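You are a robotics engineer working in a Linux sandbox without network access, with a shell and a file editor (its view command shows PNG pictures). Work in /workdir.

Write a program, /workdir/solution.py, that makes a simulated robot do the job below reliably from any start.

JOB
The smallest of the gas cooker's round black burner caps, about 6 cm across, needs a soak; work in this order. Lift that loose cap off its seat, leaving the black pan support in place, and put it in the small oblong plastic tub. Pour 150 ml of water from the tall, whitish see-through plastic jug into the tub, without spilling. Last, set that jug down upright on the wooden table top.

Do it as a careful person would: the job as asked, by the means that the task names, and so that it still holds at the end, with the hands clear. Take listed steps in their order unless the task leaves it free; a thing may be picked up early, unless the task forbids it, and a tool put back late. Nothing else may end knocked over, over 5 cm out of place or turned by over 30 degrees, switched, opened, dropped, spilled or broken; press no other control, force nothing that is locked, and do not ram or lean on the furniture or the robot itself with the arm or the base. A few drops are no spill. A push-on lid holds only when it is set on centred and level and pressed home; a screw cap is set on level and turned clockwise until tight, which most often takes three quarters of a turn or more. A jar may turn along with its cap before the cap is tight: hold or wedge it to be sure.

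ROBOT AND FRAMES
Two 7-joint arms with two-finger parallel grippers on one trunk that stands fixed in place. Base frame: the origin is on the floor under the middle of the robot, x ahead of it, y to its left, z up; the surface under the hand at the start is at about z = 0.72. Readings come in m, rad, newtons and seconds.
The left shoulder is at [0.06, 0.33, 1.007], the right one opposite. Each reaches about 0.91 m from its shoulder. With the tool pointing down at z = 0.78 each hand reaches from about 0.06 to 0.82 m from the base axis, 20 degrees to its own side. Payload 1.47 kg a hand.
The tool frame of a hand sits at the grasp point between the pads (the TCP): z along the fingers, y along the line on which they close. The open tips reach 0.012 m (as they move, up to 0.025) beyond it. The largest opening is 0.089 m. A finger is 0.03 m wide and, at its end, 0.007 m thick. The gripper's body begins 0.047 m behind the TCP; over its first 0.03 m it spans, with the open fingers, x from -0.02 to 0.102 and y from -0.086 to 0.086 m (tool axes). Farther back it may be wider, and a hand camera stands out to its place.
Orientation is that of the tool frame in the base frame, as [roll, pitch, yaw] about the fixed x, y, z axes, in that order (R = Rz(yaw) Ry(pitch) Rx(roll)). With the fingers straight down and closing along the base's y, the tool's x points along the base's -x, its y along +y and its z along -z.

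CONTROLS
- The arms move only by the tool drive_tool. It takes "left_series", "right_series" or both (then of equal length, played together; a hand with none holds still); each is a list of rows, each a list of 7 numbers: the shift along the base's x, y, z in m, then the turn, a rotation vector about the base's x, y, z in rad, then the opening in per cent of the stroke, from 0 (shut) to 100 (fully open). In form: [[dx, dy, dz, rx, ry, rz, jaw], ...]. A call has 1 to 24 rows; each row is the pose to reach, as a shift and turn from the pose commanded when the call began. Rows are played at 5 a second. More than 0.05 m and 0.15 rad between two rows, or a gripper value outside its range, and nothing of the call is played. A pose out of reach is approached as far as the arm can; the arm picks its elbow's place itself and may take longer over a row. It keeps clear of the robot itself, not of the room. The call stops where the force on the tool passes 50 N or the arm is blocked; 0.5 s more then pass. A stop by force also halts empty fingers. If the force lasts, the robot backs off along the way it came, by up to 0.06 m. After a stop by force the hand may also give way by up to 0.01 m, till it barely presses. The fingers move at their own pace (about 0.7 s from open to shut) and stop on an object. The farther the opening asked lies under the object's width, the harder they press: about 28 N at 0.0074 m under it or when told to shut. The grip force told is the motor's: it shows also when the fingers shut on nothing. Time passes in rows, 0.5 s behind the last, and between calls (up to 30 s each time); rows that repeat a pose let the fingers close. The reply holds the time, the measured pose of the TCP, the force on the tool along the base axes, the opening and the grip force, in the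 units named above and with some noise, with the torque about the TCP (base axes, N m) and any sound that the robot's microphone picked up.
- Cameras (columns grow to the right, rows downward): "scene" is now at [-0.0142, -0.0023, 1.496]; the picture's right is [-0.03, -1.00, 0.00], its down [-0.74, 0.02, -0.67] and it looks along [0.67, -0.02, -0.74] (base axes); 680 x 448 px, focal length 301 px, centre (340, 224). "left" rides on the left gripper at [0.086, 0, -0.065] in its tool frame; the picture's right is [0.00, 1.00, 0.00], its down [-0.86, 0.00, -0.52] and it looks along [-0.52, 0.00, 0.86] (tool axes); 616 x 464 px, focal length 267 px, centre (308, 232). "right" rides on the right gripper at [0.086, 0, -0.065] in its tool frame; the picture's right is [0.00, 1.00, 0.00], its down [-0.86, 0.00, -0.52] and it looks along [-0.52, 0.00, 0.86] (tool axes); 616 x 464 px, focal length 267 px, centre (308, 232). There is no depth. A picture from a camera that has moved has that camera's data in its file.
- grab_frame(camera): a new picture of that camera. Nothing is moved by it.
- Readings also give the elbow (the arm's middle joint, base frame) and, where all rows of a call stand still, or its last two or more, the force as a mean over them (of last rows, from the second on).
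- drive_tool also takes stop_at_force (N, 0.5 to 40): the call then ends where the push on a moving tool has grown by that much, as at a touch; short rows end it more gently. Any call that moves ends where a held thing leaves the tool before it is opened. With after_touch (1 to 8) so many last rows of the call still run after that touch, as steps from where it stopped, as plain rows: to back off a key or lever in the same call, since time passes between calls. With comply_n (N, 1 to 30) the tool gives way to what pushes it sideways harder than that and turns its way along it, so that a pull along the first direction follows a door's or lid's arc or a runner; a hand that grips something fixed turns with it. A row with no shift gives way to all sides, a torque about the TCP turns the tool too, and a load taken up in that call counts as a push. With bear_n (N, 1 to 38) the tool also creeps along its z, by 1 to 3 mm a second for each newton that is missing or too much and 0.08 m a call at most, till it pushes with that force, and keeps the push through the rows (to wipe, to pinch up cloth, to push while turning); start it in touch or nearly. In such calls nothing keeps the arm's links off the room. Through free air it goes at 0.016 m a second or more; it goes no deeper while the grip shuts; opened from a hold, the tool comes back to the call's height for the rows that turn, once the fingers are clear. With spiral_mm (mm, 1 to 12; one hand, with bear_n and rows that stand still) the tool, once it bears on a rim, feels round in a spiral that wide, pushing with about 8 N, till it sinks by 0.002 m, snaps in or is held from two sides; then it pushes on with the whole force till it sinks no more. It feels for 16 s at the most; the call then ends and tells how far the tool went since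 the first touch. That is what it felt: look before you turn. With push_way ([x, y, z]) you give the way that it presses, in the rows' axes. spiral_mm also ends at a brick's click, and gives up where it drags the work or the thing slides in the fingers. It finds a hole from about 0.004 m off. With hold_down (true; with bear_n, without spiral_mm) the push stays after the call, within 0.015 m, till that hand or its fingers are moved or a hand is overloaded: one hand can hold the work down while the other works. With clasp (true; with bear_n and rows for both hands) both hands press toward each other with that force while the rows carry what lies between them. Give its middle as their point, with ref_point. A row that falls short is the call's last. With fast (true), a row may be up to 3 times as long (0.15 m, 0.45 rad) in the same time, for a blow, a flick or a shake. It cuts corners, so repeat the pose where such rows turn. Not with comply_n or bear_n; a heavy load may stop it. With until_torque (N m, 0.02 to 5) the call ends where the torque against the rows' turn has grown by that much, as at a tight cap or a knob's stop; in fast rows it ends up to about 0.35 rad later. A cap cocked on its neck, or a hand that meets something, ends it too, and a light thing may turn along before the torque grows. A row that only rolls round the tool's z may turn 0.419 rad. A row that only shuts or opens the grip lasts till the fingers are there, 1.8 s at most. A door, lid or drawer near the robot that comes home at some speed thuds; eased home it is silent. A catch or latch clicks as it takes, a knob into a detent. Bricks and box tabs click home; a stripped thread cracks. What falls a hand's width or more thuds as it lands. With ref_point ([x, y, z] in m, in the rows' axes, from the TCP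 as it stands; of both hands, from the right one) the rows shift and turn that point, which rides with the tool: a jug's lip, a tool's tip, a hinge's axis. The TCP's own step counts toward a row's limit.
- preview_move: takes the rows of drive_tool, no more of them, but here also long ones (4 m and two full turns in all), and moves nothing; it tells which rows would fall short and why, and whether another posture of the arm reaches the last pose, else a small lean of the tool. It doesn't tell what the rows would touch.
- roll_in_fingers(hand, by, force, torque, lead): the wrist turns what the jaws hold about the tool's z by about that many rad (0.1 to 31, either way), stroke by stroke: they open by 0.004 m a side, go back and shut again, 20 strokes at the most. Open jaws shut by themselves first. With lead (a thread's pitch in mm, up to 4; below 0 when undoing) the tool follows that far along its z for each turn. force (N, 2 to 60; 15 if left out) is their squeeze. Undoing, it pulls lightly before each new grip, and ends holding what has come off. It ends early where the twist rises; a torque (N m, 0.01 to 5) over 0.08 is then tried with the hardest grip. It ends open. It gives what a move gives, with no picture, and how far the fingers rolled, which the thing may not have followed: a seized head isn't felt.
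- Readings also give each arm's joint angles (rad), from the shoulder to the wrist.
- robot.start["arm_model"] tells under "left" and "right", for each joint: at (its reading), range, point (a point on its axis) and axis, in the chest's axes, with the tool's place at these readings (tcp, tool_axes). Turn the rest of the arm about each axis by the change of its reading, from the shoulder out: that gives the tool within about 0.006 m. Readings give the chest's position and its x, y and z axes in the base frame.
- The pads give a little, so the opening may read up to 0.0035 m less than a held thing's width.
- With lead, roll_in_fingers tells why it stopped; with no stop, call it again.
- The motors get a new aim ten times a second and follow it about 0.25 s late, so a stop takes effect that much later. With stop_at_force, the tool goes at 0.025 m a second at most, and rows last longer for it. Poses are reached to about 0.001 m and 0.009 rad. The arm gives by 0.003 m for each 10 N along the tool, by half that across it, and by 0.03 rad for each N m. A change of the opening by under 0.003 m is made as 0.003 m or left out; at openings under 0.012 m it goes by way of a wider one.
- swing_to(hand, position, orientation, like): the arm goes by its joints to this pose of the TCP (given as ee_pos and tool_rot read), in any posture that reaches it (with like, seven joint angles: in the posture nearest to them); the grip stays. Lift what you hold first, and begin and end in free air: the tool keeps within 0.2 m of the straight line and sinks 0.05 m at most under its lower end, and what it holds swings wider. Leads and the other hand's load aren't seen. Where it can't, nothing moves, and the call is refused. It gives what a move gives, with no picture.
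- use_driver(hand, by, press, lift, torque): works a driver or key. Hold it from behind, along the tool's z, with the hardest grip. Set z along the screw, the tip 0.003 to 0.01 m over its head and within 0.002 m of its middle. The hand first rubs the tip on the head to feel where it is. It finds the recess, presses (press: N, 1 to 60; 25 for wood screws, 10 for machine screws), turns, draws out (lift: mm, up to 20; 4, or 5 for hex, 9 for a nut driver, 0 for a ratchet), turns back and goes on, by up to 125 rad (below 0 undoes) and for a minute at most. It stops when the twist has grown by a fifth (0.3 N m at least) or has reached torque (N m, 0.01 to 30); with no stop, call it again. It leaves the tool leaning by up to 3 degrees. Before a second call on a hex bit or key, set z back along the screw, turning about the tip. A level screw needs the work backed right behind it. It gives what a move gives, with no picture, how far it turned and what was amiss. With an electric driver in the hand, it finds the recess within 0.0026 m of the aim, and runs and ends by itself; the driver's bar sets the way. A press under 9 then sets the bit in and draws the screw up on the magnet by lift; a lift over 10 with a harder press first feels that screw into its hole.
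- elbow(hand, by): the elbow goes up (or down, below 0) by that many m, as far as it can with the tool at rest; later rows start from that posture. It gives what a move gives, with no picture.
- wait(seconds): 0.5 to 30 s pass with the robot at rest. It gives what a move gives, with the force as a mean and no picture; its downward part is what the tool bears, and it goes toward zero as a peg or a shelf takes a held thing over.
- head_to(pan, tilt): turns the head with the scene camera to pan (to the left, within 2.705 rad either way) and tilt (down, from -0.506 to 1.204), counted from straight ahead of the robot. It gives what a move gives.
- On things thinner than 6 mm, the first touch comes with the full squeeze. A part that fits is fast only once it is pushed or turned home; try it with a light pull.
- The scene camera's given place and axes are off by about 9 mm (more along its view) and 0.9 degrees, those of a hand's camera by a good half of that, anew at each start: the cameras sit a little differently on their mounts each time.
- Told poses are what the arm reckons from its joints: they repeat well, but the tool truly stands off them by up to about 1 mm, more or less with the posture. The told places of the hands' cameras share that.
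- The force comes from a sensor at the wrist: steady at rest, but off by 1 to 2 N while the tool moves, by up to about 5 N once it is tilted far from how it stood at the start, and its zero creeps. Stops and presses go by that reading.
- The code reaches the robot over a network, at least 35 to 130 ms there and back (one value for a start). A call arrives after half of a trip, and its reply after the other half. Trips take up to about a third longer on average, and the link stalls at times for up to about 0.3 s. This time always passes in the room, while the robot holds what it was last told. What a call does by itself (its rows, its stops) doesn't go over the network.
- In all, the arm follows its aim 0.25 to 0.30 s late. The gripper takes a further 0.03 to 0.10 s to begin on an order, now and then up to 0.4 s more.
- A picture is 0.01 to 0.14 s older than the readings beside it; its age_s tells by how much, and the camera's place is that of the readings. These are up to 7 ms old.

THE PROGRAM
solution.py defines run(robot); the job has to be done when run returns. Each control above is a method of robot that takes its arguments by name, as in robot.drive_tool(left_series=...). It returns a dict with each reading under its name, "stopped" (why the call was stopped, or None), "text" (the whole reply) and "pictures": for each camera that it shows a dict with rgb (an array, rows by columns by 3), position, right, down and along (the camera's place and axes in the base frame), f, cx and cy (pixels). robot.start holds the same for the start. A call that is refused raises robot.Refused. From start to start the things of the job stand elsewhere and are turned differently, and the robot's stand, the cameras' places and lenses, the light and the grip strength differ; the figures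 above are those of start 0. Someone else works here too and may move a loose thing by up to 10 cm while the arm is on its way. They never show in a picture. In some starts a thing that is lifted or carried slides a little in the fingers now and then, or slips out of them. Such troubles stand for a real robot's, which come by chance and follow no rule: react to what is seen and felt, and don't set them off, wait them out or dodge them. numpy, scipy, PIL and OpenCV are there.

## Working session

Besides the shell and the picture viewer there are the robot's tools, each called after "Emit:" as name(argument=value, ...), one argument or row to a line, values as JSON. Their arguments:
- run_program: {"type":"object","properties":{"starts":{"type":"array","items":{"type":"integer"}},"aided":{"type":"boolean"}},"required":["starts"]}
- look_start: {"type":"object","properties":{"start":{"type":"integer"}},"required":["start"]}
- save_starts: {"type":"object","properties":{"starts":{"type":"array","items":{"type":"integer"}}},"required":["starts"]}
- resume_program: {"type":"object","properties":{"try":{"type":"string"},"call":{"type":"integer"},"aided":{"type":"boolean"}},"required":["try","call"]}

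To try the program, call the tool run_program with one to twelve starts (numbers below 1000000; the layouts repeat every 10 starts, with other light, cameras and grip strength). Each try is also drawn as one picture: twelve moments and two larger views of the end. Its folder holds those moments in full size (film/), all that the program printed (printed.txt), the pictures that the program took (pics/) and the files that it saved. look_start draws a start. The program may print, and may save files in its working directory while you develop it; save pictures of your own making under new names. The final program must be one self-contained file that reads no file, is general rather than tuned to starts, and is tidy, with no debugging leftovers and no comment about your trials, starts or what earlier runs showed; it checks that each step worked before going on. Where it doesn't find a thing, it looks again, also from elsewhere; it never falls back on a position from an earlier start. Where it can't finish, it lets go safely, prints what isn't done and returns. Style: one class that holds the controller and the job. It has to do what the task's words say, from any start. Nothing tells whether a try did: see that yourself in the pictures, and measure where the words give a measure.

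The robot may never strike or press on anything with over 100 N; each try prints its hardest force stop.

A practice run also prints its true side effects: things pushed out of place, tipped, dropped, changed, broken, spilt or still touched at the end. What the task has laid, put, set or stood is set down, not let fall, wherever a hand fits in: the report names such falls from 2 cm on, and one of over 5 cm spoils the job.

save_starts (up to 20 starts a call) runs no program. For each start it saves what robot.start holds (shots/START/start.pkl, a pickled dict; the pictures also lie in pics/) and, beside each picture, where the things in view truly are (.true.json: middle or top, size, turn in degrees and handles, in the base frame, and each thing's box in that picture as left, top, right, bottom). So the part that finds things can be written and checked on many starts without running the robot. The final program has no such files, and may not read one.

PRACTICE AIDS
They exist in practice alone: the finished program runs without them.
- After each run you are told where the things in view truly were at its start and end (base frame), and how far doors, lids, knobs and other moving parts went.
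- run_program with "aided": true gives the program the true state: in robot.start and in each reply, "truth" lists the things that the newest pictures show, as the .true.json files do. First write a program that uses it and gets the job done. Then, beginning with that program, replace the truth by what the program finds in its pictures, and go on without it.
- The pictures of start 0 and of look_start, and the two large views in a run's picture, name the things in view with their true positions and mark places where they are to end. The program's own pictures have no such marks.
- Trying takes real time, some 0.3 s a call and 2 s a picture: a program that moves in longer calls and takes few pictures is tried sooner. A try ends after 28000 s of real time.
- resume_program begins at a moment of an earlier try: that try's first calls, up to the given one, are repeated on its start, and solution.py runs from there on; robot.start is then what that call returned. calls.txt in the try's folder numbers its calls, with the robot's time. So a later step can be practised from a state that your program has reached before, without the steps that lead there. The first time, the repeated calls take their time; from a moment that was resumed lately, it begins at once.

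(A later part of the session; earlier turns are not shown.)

```bash
cd /workdir && wc -l dev/core.py dev/tail.py && cat dev/core.py | sed -n 1,520p
```

```text
 1039 dev/core.py
  153 dev/tail.py
 1192 total
"""Puts the cooker's smallest burner cap in the tub, pours 150 ml on it and stands the jug on the table.

Things are located by fitting their known shapes to the edges in the pictures. The water is measured
by its line inside the jug, before and after each pour; the wrist's force sensor is the cross-check.
Lengths are in m, angles in rad, volumes in ml, and poses are 4 x 4 matrices in the base frame.
"""
import cv2
import numpy as np
from scipy.spatial.transform import Rotation

UP = np.array([0.0, 0.0, 1.0])


# ---------------------------------------------------------------------------------------- geometry

def unit(v):
    return np.asarray(v, float) / np.linalg.norm(v)


def wrap(angle, period=2 * np.pi):
    return (angle + period / 2) % period - period / 2


def turn(vector):
    return Rotation.from_rotvec(np.array(vector, float)).as_matrix()


def turn_of(axes):
    return Rotation.from_matrix(axes).as_rotvec()


def pose(place=(0, 0, 0), axes=np.eye(3)):
    m = np.eye(4)
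    m[:3, :3], m[:3, 3] = axes, place
    return m


def upright(place, yaw=0.0, tilt=0.0):
    """The pose of a thing that faces along yaw and is tipped forward by tilt."""
    return pose(place, turn([0, 0, yaw]) @ turn([0, tilt, 0]))


def yaw_of(m):
    return float(np.arctan2(-m[0, 1], m[1, 1]))


def tilt_of(m):
    return float(np.arctan2(-m[2, 0], m[2, 2]))


def raised(m, by):
    return pose(by * UP) @ m


def at_height(m, z):
    return raised(m, z - m[2, 3])


def apart(a, b):
    """The level distance between two poses."""
    return float(np.linalg.norm(a[:2, 3] - b[:2, 3]))


def moved(m, points):
    return np.asarray(points, float) @ m[:3, :3].T + m[:3, 3]


def between(a, b, step, angle):
    """Poses that lead from a to b in steps no longer than those given."""
    shift, spin = b[:3, 3] - a[:3, 3], turn_of(b[:3, :3] @ a[:3, :3].T)
    n = int(max(np.linalg.norm(shift) / step, np.linalg.norm(spin) / angle)) + 1
    return [pose(a[:3, 3] + shift * k / n, turn(spin * k / n) @ a[:3, :3]) for k in range(1, n + 1)]


def ring(radius, z, n=48):
    a = np.linspace(0, 2 * np.pi, n, endpoint=False)
    return np.c_[radius * np.cos(a), radius * np.sin(a), np.full(n, z)]


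def box(xs, ys, zs):
    return np.stack(np.meshgrid(xs, ys, zs, indexing="ij"), -1).reshape(-1, 3).astype(float)


def grid(reach, step):
    return box(*(np.arange(-round(r / step), round(r / step) + 1) * step for r in reach))


def oblong(half_x, half_y, corner, z):
    arc = ring(corner, z, 24)
    return arc + np.sign(arc + [1e-9, 1e-9, 0]) * [half_x - corner, half_y - corner, 0]


# ------------------------------------------------------------------------------------------ shapes
# A shape is a list of convex parts, the colour channel in which it stands out, and whether it is
# lighter (1) or darker (-1) than its surroundings. Its origin is the middle of its underside.

JUG_TAPER = 0.0436


def jug_radius(z):
    return 0.05255 + JUG_TAPER * z


def jug_parts():
    """Body, spout (along x) and the handle, which is open at its lower end."""
    body = np.vstack([ring(0.0495, 0.002, 72)] + [ring(jug_radius(z), z, 72) for z in (0.006, 0.212)])
    spout = np.vstack([box([0.081], [-0.002, 0.002], [0.212]), box([0.046], [-0.041, 0.041], [0.212]),
                       [[0.0605, 0, 0.186]]])
    outer = [(-0.1049, 0.0528), (-0.1087, 0.168), (-0.1067, 0.1785), (-0.101, 0.187), (-0.0925, 0.1925),
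             (-0.0824, 0.1948), (-0.058, 0.1948)]
    inner = [(-0.0945, 0.0528), (-0.0982, 0.168), (-0.097, 0.174), (-0.0935, 0.1795), (-0.0885, 0.183),
             (-0.0824, 0.1845), (-0.058, 0.1845)]
    cuts = [np.vstack([box([x], [-0.00875, 0.00875], [z]) for x, z in pair]) for pair in zip(outer, inner)]
    return [body, spout] + [np.vstack(pair) for pair in zip(cuts, cuts[1:])]


def finger_advance(opening):
    """How much farther the fingers reach than when they are wide open."""
    return float(np.sqrt(0.055 ** 2 - (opening / 2 - 0.009) ** 2) - 0.042)


def finger_boxes(opening, sizes):
    """Boxes on both fingers in the tool frame, each given by half width, span from the pad, span in z."""
    return [box([-x, x], side * (opening / 2 + np.array(ys)), np.array(zs) + finger_advance(opening))
            for side in (-1, 1) for x, ys, zs in sizes]


FINGER = [(0.01355, (0, 0.0009), (-0.026, 0.0115)), (0.016, (0.0009, 0.00715), (-0.028, 0.0108)),
          (0.00765, (0.0009, 0.0143), (-0.028, 0.0018))]
FINGER_WITH_LINKS = [(0.0175, (-0.001, 0.0105), (-0.05, 0.0135)), (0.017, (0, 0.019), (-0.06, -0.025)),
                     (0.013, (0.005, 0.058), (-0.07, -0.046))]
HAND_OUTLINE = np.vstack([oblong(0.04, 0.086, 0.02, 0), box([0.07, 0.105], [-0.025, 0.025], [0])])

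CAP_RADIUS, TUB_HEIGHT = 0.0322, 0.042
CAP = dict(parts=[np.vstack([ring(CAP_RADIUS, 0.002), ring(CAP_RADIUS - 0.001, 0.008), ring(0.017, 0.011)])],
           name="cap", channel="red", polarity=-1)
TUB = dict(parts=[np.vstack([oblong(0.0606, 0.088, 0.0236, TUB_HEIGHT), oblong(0.0606, 0.088, 0.0236, 0.040),
                             oblong(0.045, 0.071, 0.0166, 0.001)])], name="tub", channel="blue", polarity=1)
JUG = dict(parts=jug_parts(), name="jug", channel="blue", polarity=1)
JUG_BODY = dict(JUG, parts=JUG["parts"][:1])
JUG_SKIN = np.vstack([ring(jug_radius(z), z, 24) for z in np.linspace(0, 0.212, 22)] + JUG["parts"][1:])
JUG_LIP = np.array([0.081, 0.0, 0.212])
JUG_CREST = (0.0567, 0.190)         # x and z of the ridge that the water crosses into the spout
HANDLE_GRIP = pose([-0.102, 0.008, 0.153], np.array([[0, -1, 0], [0, 0, -1], [1, 0, 0]]))


def water(tilt, x, z):
    """What the tipped jug holds when the surface passes through its point (x, 0, z)."""
    layers = np.arange(0.0031, 0.212, 0.0002)
    radius = jug_radius(layers) - 0.002
    edge = np.clip((x + (layers - z) / np.tan(max(tilt, 0.005))) / radius, -1, 1)
    return float((radius ** 2 * (np.arccos(edge) - edge * np.sqrt(1 - edge ** 2))).sum() * 0.0002 * 1e6)


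TILTS = np.radians(np.arange(5.0, 90.0, 0.5))
CAPACITIES = np.array([water(tilt, *JUG_CREST) for tilt in TILTS])


def capacity(tilt):
    return float(np.interp(tilt, TILTS, CAPACITIES))


def brim_tilt(volume):
    """The tilt at which this much water is about to run out."""
    return float(np.interp(-volume, -CAPACITIES, TILTS))


# ------------------------------------------------------------------------------------------ vision

def camera_pose(picture):
    axes = np.column_stack([picture[k] for k in ("right", "down", "along")])
    return pose(picture["position"], Rotation.from_matrix(axes).as_matrix())


def project(view, points):
    q = (np.asarray(points, float) - view["pose"][:3, 3]) @ view["pose"][:3, :3]
    return q[..., :2] / np.maximum(q[..., 2:], 1e-3) * view["f"] + view["centre"]


def sample(image, uv):
    """The picture at the pixels uv, an array of rows by columns by 2; zero outside it."""
    return cv2.remap(image, np.clip(uv, -9, 9999).astype(np.float32), None, cv2.INTER_LINEAR)


def paint(view, image, points, value):
    hull = cv2.convexHull(np.clip(project(view, points), -5000, 5000).astype(np.int32))
    cv2.fillConvexPoly(image, hull, value)


def outline(view, shape, at, spacing):
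    """Points on the silhouette of a shape, in its own frame, and their outward normals in the picture."""
    hulls = []
    for part in shape["parts"]:
        uv = project(view, moved(at, part))
        order = cv2.convexHull(uv.astype(np.float32), returnPoints=False)[:, 0]
        hulls.append((part[order], uv[order], np.roll(uv[order], -1, 0) - uv[order]))
    points, normals = [], []
    for k, (corners, _, sides) in enumerate(hulls):
        length = np.linalg.norm(sides, axis=1) + 1e-9
        ends = np.cumsum(length)
        along = np.linspace(0, ends[-1], int(min(ends[-1] / spacing, 1200)) + 4, endpoint=False)
        i = np.searchsorted(ends, along, side="right")
        share = ((along - ends[i]) / length[i] + 1)[:, None]
        p = corners[i] * (1 - share) + corners[(i + 1) % len(corners)] * share
        n = sides[i, ::-1] * [1, -1] / length[i, None]
        beyond = project(view, moved(at, p)) + n
        bare = np.ones(len(p), bool)
        for _, uv, edges in hulls[:k] + hulls[k + 1:]:
            out = edges[:, ::-1] * [1, -1]
            bare &= (beyond @ out.T > (uv * out).sum(1)).any(1)
        points.append(p[bare])
        normals.append(n[bare])
    return np.vstack(points), np.vstack(normals)


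def contrast(view, shape, at, shifts, gap):
    """For each shift of a shape: how well its outline parts light from dark, from -1 to 1."""
    pixels = max(1.5, gap * view["f"] / np.linalg.norm(at[:3, 3] - view["pose"][:3, 3]))
    p, n = outline(view, shape, at, 1.5 * pixels)
    uv = project(view, moved(at, p) + shifts[:, None])
    image = view[shape["channel"]]
    step = (sample(image, uv - pixels * n) - sample(image, uv + pixels * n)) * shape["polarity"]
    return (np.clip(step / 40, -1, 1) * sample(view["clear"], uv)).mean(1)


def search(views, shape, guesses, reach, step):
    """The pose with the best contrast on a grid round the guesses, the nearer of equals, and that contrast."""
    for shifts, gap in ((grid(reach, step), 0.7 * step), (grid(np.minimum(reach, step), step / 3), 0.35 * step)):
        scores = np.array([np.mean([contrast(view, shape, at, shifts, gap) for view in views], 0) for at in guesses])
        i, k = np.unravel_index(np.argmax(scores - 0.2 * np.linalg.norm(shifts, axis=1)), scores.shape)
        guesses = [pose(shifts[k]) @ guesses[i]]
    return guesses[0], float(scores[i, k])


def find_edges(image, uv, normals, reach, polarity):
    """The offset along each normal to the best edge within reach, and that edge's strength."""
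    steps = np.arange(-reach - 1.0, reach + 1.01, 0.5)
    line = uv[:, None] + steps[:, None] * normals[:, None]
    tangent = (normals[:, ::-1] * [1, -1])[:, None]
    profile = sum(sample(image, line + k * tangent) for k in (-1.5, 0, 1.5)) / 3
    slope = (profile[:, :-2] - profile[:, 2:]) * polarity
    peak = (slope[:, 1:-1] >= slope[:, :-2]) & (slope[:, 1:-1] >= slope[:, 2:])
    merit = np.sqrt(np.maximum(slope[:, 1:-1], 0)) * peak * np.exp(-0.5 * (steps[2:-2] / reach) ** 2)
    k = merit.argmax(1) + 1
    a, b, c = (slope[np.arange(len(uv)), k + d] for d in (-1, 0, 1))
    fine = np.clip(0.5 * (a - c) / np.minimum(a - 2 * b + c, -1e-6), -0.5, 0.5)
    return steps[k + 1] + 0.5 * fine, np.where(merit.max(1) > 0, b, 0)


def fit(views, shape, guess, spread, pivot=(0, 0, 0), reach=8.0):
    """Moves a shape until its outline lies on edges. Gives its pose and the share that does.

    spread tells how far the guess may be off, along and about the shape's axes through the pivot.
    """
    def placed(x):
        axes = turn(x[3:] * spread[3:])
        return guess @ pose(x[:3] * spread[:3] + pivot - axes @ pivot, axes)

    x = np.zeros(6)
    for pixels in np.maximum(np.round(np.geomspace(reach, 1.5, 8)), 2):
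        at, nudged = placed(x), [placed(x + 0.01 * e) for e in np.eye(6)]
        found = []
        for view in views:
            p, n = outline(view, shape, at, 3.0)
            uv = project(view, moved(at, p))
            seen = sample(view["clear"], uv[None])[0] > 0.99
            if seen.sum() > 10:
                p, n, uv = p[seen], n[seen], uv[seen]
                rates = [((project(view, moved(m, p)) - uv) * n).sum(1) * 100 for m in nudged]
                found.append(np.c_[(*find_edges(view[shape["channel"]], uv, n, pixels, shape["polarity"]), *rates)])
        if not found:
            return guess, 0.0
        found = np.vstack(found)
        offset, strength, rate = found[:, 0], found[:, 1], found[:, 2:]
        trust = np.clip((strength - 1.5) / 6, 0, 1) / (0.5 * pixels) ** 2
        step = np.zeros(6)
        for scale in (1.0, 0.6, 0.4, 0.3, 0.3):
            weight = trust / (1 + ((offset - rate @ step) / (scale * pixels)) ** 2) ** 2
            step = np.linalg.solve(rate.T @ (rate * weight[:, None]) + np.eye(6), rate.T @ (weight * offset) - x)
        x += step
    return placed(x), float(((np.abs(offset - rate @ step) < 1.0) & (strength > 3)).mean())


def best_fit(views, shape, guesses, *arguments, **options):
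    return max((fit(views, shape, guess, *arguments, **options) for guess in guesses), key=lambda result: result[1])


def water_in_view(view, jug, least, most):
    """The water in the jug, within the limits, by the thin dark line where it meets the far wall; or None."""
    levels, inset, up = np.arange(-0.02, 0.16, 0.0002)[:, None], 0.0043, jug[2, :3]
    away = (jug[:3, 3] - view["pose"][:3, 3]) @ jug[:3, :3]
    angles = np.arctan2(away[1], away[0]) + np.linspace(-0.7, 1.4, 81)
    slope = -(up[0] * np.cos(angles) + up[1] * np.sin(angles)) / up[2]
    z = (levels + (jug_radius(0) - inset) * slope) / (1 - JUG_TAPER * slope)
    radius = jug_radius(z) - inset
    uv = project(view, moved(jug, np.stack([radius * np.cos(angles), radius * np.sin(angles), z], -1)))
    grey = view["rgb"].mean(2)
    strip = sample(grey, uv)
    wall = cv2.erode(np.float32(grey > 0.8 * np.percentile(strip, 80)), np.ones((9, 9), np.uint8), borderValue=0)
    clear = (cv2.erode(sample(wall, uv), np.ones((21, 1), np.uint8)) > 0.99) & (z > 0.005)
    dip = cv2.GaussianBlur(strip, (1, 41), 8) - cv2.GaussianBlur(strip, (1, 11), 2)
    score = (np.clip(dip, -1, 3) * clear).sum(1) / np.maximum(clear.sum(1), 30)
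    volumes = np.array([water(np.arccos(up[2]), 0.0, level) for level in levels[:, 0]])
    score[(volumes < least) | (volumes > most)] = 0
    return float(volumes[score.argmax()]) if score.max() > 0.45 else None


def prong_yaw(view, cap):
    """The direction, within an eighth of a turn, of the pan support's four prongs round a burner."""
    rings = np.stack([ring(r, 0.003, 120) for r in np.linspace(0.052, 0.072, 5)]) + cap[:3, 3]
    uv = project(view, rings)
    red = sample(view["red"], uv)
    dark = np.maximum(1 - red / (np.median(red) + 1), 0) * sample(view["clear"], uv)
    return float(np.angle((dark * np.exp(4j * np.linspace(0, 2 * np.pi, 120, endpoint=False))).sum()) / 4)


# ----------------------------------------------------------------------------------------- the job

TABLE = 0.72                        # nominal heights, from which the searches set out
SEAT, PAN_SUPPORT, HOB = TABLE + 0.105, TABLE + 0.111, TABLE + 0.08
HEAD = (0.1, 0.92)                  # pan and tilt that show the whole worktop
WORKTOP = np.array([0.5, 0.15, 0.0])
CELL = 0.005
CELLS = box(np.arange(0.1, 0.8, CELL), np.arange(-0.6, 0.9, CELL), [TABLE]).reshape(140, 300, 3)

HANDS = ("left", "right")
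SHOULDER = {"left": np.array([0.06, 0.33, 1.007]), "right": np.array([0.06, -0.33, 1.007])}
REACH_DOWN = 0.705                  # from the shoulder, with the tool pointing straight down
ALL_ROUND = np.radians(np.arange(-180, 180, 10))
FINGERS_DOWN = np.diag([1.0, -1.0, -1.0])
ASIDE = upright([0.46, 0.50, 0.87], 0.2, 0.15)  # where the jug waits while the right hand works near it
PARK = {"left": ASIDE @ HANDLE_GRIP, "right": pose([0.36, -0.36, 1.03], turn([0, 0, -np.pi / 2]) @ FINGERS_DOWN)}
PARK_POSTURE = {"left": [0.95, -1.1, -1.7, 2.05, 0.35, 1.6, -1.7], "right": [-0.3, -0.6, 0.15, 2.4, 0.1, 1.35, 1.35]}
OPEN, ROUND_CAP, OFF_CAP, ROUND_HANDLE, SHUT = 100.0, 92.0, 85.0, 35.0, 0.0
STROKE = 0.0889

WANTED = 150.0
CARRY_TILT, READ_TILT = np.radians([8.0, 35.0])
FLOW_TIME = 2.7                     # s in which the water above the crest falls to 1 / e
EMPTY_JUG = 175.0                   # its weight in ml of water


class CapSoaker:
    """The controller and the job."""

    def __init__(self, robot):
        self.robot = robot
        self.state = robot.start
        self.troubles = (RuntimeError, robot.Refused)
        self.jaw = {"left": OPEN, "right": OPEN}
        pictures = robot.start["pictures"]
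        self.told_mount = {hand: np.linalg.inv(self.tool(hand)) @ camera_pose(pictures[hand]) for hand in HANDS}
        self.mount = dict(self.told_mount, scene=np.eye(4))
        self.brightest = {hand: self.view(hand, pictures[hand])["red"] for hand in HANDS}
        self.tub = self.jug = self.cap = None
        self.room_map = None        # over the table's cells: the distance to what is not bare wood
        self.cap_hand = None        # the hand that holds the cap
        self.jug_in_hand = None     # the jug's pose in the left tool's frame while it is held
        self.volume = None          # what the jug held at the last reading
        self.expected = None        # what it should hold now, by the flow law
        self.line_seen = False      # whether the volume rests on the water's line, not on weight alone
        self.tare = None            # what the wrist bears besides the water during a reading
        self.poured = 0.0
        self.crest_error = 0.0      # rad by which the jug pours later than its shape suggests

    def run(self):
        steps = [("looking over the table", self.survey),
                 ("putting the cap in the tub", self.cap_into_tub),
                 ("pouring 150 ml into the tub", self.pour),
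                 ("standing the jug on the table", self.finish)]
        for k, (name, step) in enumerate(steps):
            if not self.attempt(name, step):
                for release in (self.put_cap_down, self.stand_jug, self.clear_view):
                    self.attempt("letting go", release, tries=3)
                print("Not done: " + "; ".join(name for name, _ in steps[k:]) + ".")
                return
        print(f"Done: the cap soaks in {self.poured:.0f} ml and the jug stands on the table.")

    def attempt(self, name, step, tries=5):
        """Runs a step until it works. Each step begins by looking at how things stand."""
        for _ in range(tries):
            try:
                step()
                return True
            except self.troubles as trouble:
                print(f"Trouble in {name}: {trouble}")
        return False

    # ------------------------------------------------------------------------------------ moving

    def call(self, control, **arguments):
        self.state = getattr(self.robot, control)(**arguments)
        return self.state

    def tool(self, hand):
        axes = Rotation.from_euler("xyz", self.state[hand + "_tool_rot"]).as_matrix()
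        return pose(self.state[hand + "_ee_pos"], axes)

    def opening(self, hand):
        return float(np.clip(self.state[hand + "_opening"], 0, STROKE))

    def load(self):
        """The weight on the left hand at rest, in ml of water, including the sensor's offset."""
        return -self.call("wait", seconds=1.5)["left_mean force"][2] * 1000 / 9.81

    def rows(self, hand, start, poses):
        return [[*map(float, m[:3, 3] - start[:3, 3]), *map(float, turn_of(m[:3, :3] @ start[:3, :3].T)),
                 self.jaw[hand]] for m in poses]

    def play(self, hand, poses, **options):
        """Drives through poses, one a row. Gives the reason if the arm was stopped."""
        start = self.tool(hand)
        size = int(np.ceil(len(poses) / np.ceil(len(poses) / 18)))
        for k in range(0, len(poses), size):
            part = poses[k:k + size]
            if self.call("drive_tool", **{hand + "_series": self.rows(hand, start, part)}, **options)["stopped"]:
                return self.state["stopped"]
            start = part[-1]
        return None

    def path(self, hand, targets, step, angle):
        poses = [self.tool(hand)]
        for target in targets:
            poses += between(poses[-1], target, step, angle)
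        return poses[1:]

    def move(self, hand, *targets, step=0.04, angle=0.13):
        """Goes through free air by way of the targets, and checks that the last one was reached."""
        for _ in range(2):
            stopped = self.play(hand, self.path(hand, targets, step, angle) + [targets[-1]])
            if stopped:
                raise RuntimeError(f"the {hand} arm was stopped: {stopped}")
            miss = np.linalg.inv(self.tool(hand)) @ targets[-1]
            if np.linalg.norm(miss[:3, 3]) < 0.006 and np.linalg.norm(turn_of(miss[:3, :3])) < 0.04:
                return
            targets = targets[-1:]
        raise RuntimeError(f"the {hand} hand fell short of its aim")

    def feel(self, hand, target, step=0.002, force=2.5):
        """Creeps toward a pose and tells whether something was touched on the way."""
        return self.play(hand, self.path(hand, [target], step, 0.02), stop_at_force=force) is not None

    def grip(self, hand, jaw):
        self.jaw[hand] = jaw
        self.call("drive_tool", **{hand + "_series": [[0, 0, 0, 0, 0, 0, jaw]]})

    def roll_toward(self, hand, target):
        """Rolls the tool in place to face like the target, the way round that its last joint allows."""
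        here = self.tool(hand)
        spin = Rotation.from_matrix(here[:3, :3].T @ target[:3, :3]).as_quat()
        joint = self.state[hand + "_joint angles"][6] * (1 if hand == "right" else -1)
        joint += wrap(self.bearing(hand, target) - self.bearing(hand, here))
        angle = wrap(2 * np.arctan2(spin[2], spin[3]))
        if abs(joint + angle) > 3.2:
            angle -= np.copysign(2 * np.pi, joint + angle)
        while abs(angle) > 0.3:
            part, here = np.clip(angle, -2.8, 2.8), self.tool(hand)
            stopped = self.play(hand, between(here, here @ pose(axes=turn([0, 0, part])), 1.0, 0.36))
            if stopped:
                raise RuntimeError(f"the {hand} wrist was stopped: {stopped}")
            angle -= part

    def reaches(self, hand, *targets):
        """Asks the arm whether it can go through these poses from where it is."""
        poses = self.path(hand, targets, 1.0, 1.0)
        reply = self.robot.preview_move(**{hand + "_series": self.rows(hand, self.tool(hand), poses)})
        return "fall short" not in reply["text"]

    @staticmethod
    def bearing(hand, at):
        x, y, _ = at[:3, 3] - SHOULDER[hand]
        return float(np.arctan2(y, x))

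    @staticmethod
    def stretch(hand, at):
        return apart(at, pose(SHOULDER[hand]))

    def from_above(self, hand, place, yaw):
        """The tool pose that points down at a place, leaning outward as little as the reach demands."""
        at = pose(place)
        lean = np.clip((self.stretch(hand, at) - REACH_DOWN) / 0.25, 0, 0.4)
        bearing = self.bearing(hand, at)
        leaning = turn(lean * np.array([np.sin(bearing), -np.cos(bearing), 0]))
        return pose(place, leaning @ turn([0, 0, yaw]) @ FINGERS_DOWN)

    def park(self, hand):
        """Takes an empty hand to where it hides nothing and its camera overlooks the table."""
        here, goal = self.tool(hand), PARK[hand]
        if np.allclose(here, goal, atol=0.02) and self.jaw[hand] == OPEN:
            return
        if here[2, 2] < -0.8:
            up = at_height(here, max(here[2, 3], SEAT + 0.07))
            back = pose([min(0.42 - up[0, 3], 0), 0, 0]) @ up
            self.move(hand, up, back, pose([*goal[:2, 3], max(here[2, 3], goal[2, 3])], here[:3, :3]))
        else:
            self.move(hand, here @ pose([0, 0, -0.07]), goal)
        self.grip(hand, OPEN)
        orientation = Rotation.from_matrix(goal[:3, :3]).as_euler("xyz")
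        self.call("swing_to", hand=hand, position=goal[:3, 3].tolist(), orientation=orientation.tolist(),
                  like=PARK_POSTURE[hand])

    # ----------------------------------------------------------------------------------- looking

    def view(self, camera, picture):
        rgb = cv2.GaussianBlur(np.asarray(picture["rgb"], np.float32), (0, 0), 0.7)
        clear = np.zeros(rgb.shape[:2], np.float32)
        clear[4:-4, 4:-4] = 1
        carrier = camera_pose(picture) if camera == "scene" else self.tool(camera)
        return dict(pose=carrier @ self.mount[camera], f=picture["f"],
                    centre=np.array([picture["cx"], picture["cy"]]) - 0.5,
                    rgb=rgb, red=rgb[..., 0].copy(), blue=rgb[..., 2].copy(), clear=clear)

    def picture(self, camera):
        return self.robot.grab_frame(camera=camera)["pictures"][camera]

    def look(self, camera):
        """A new view, in which the robot's own parts are marked as hiding what lies behind them."""
        view = self.view(camera, self.picture(camera))
        if camera == "scene":
            ball = np.vstack([ring(0.06, 0, 12), ring(0.04, 0.045, 6), ring(0.04, -0.045, 6)])
```

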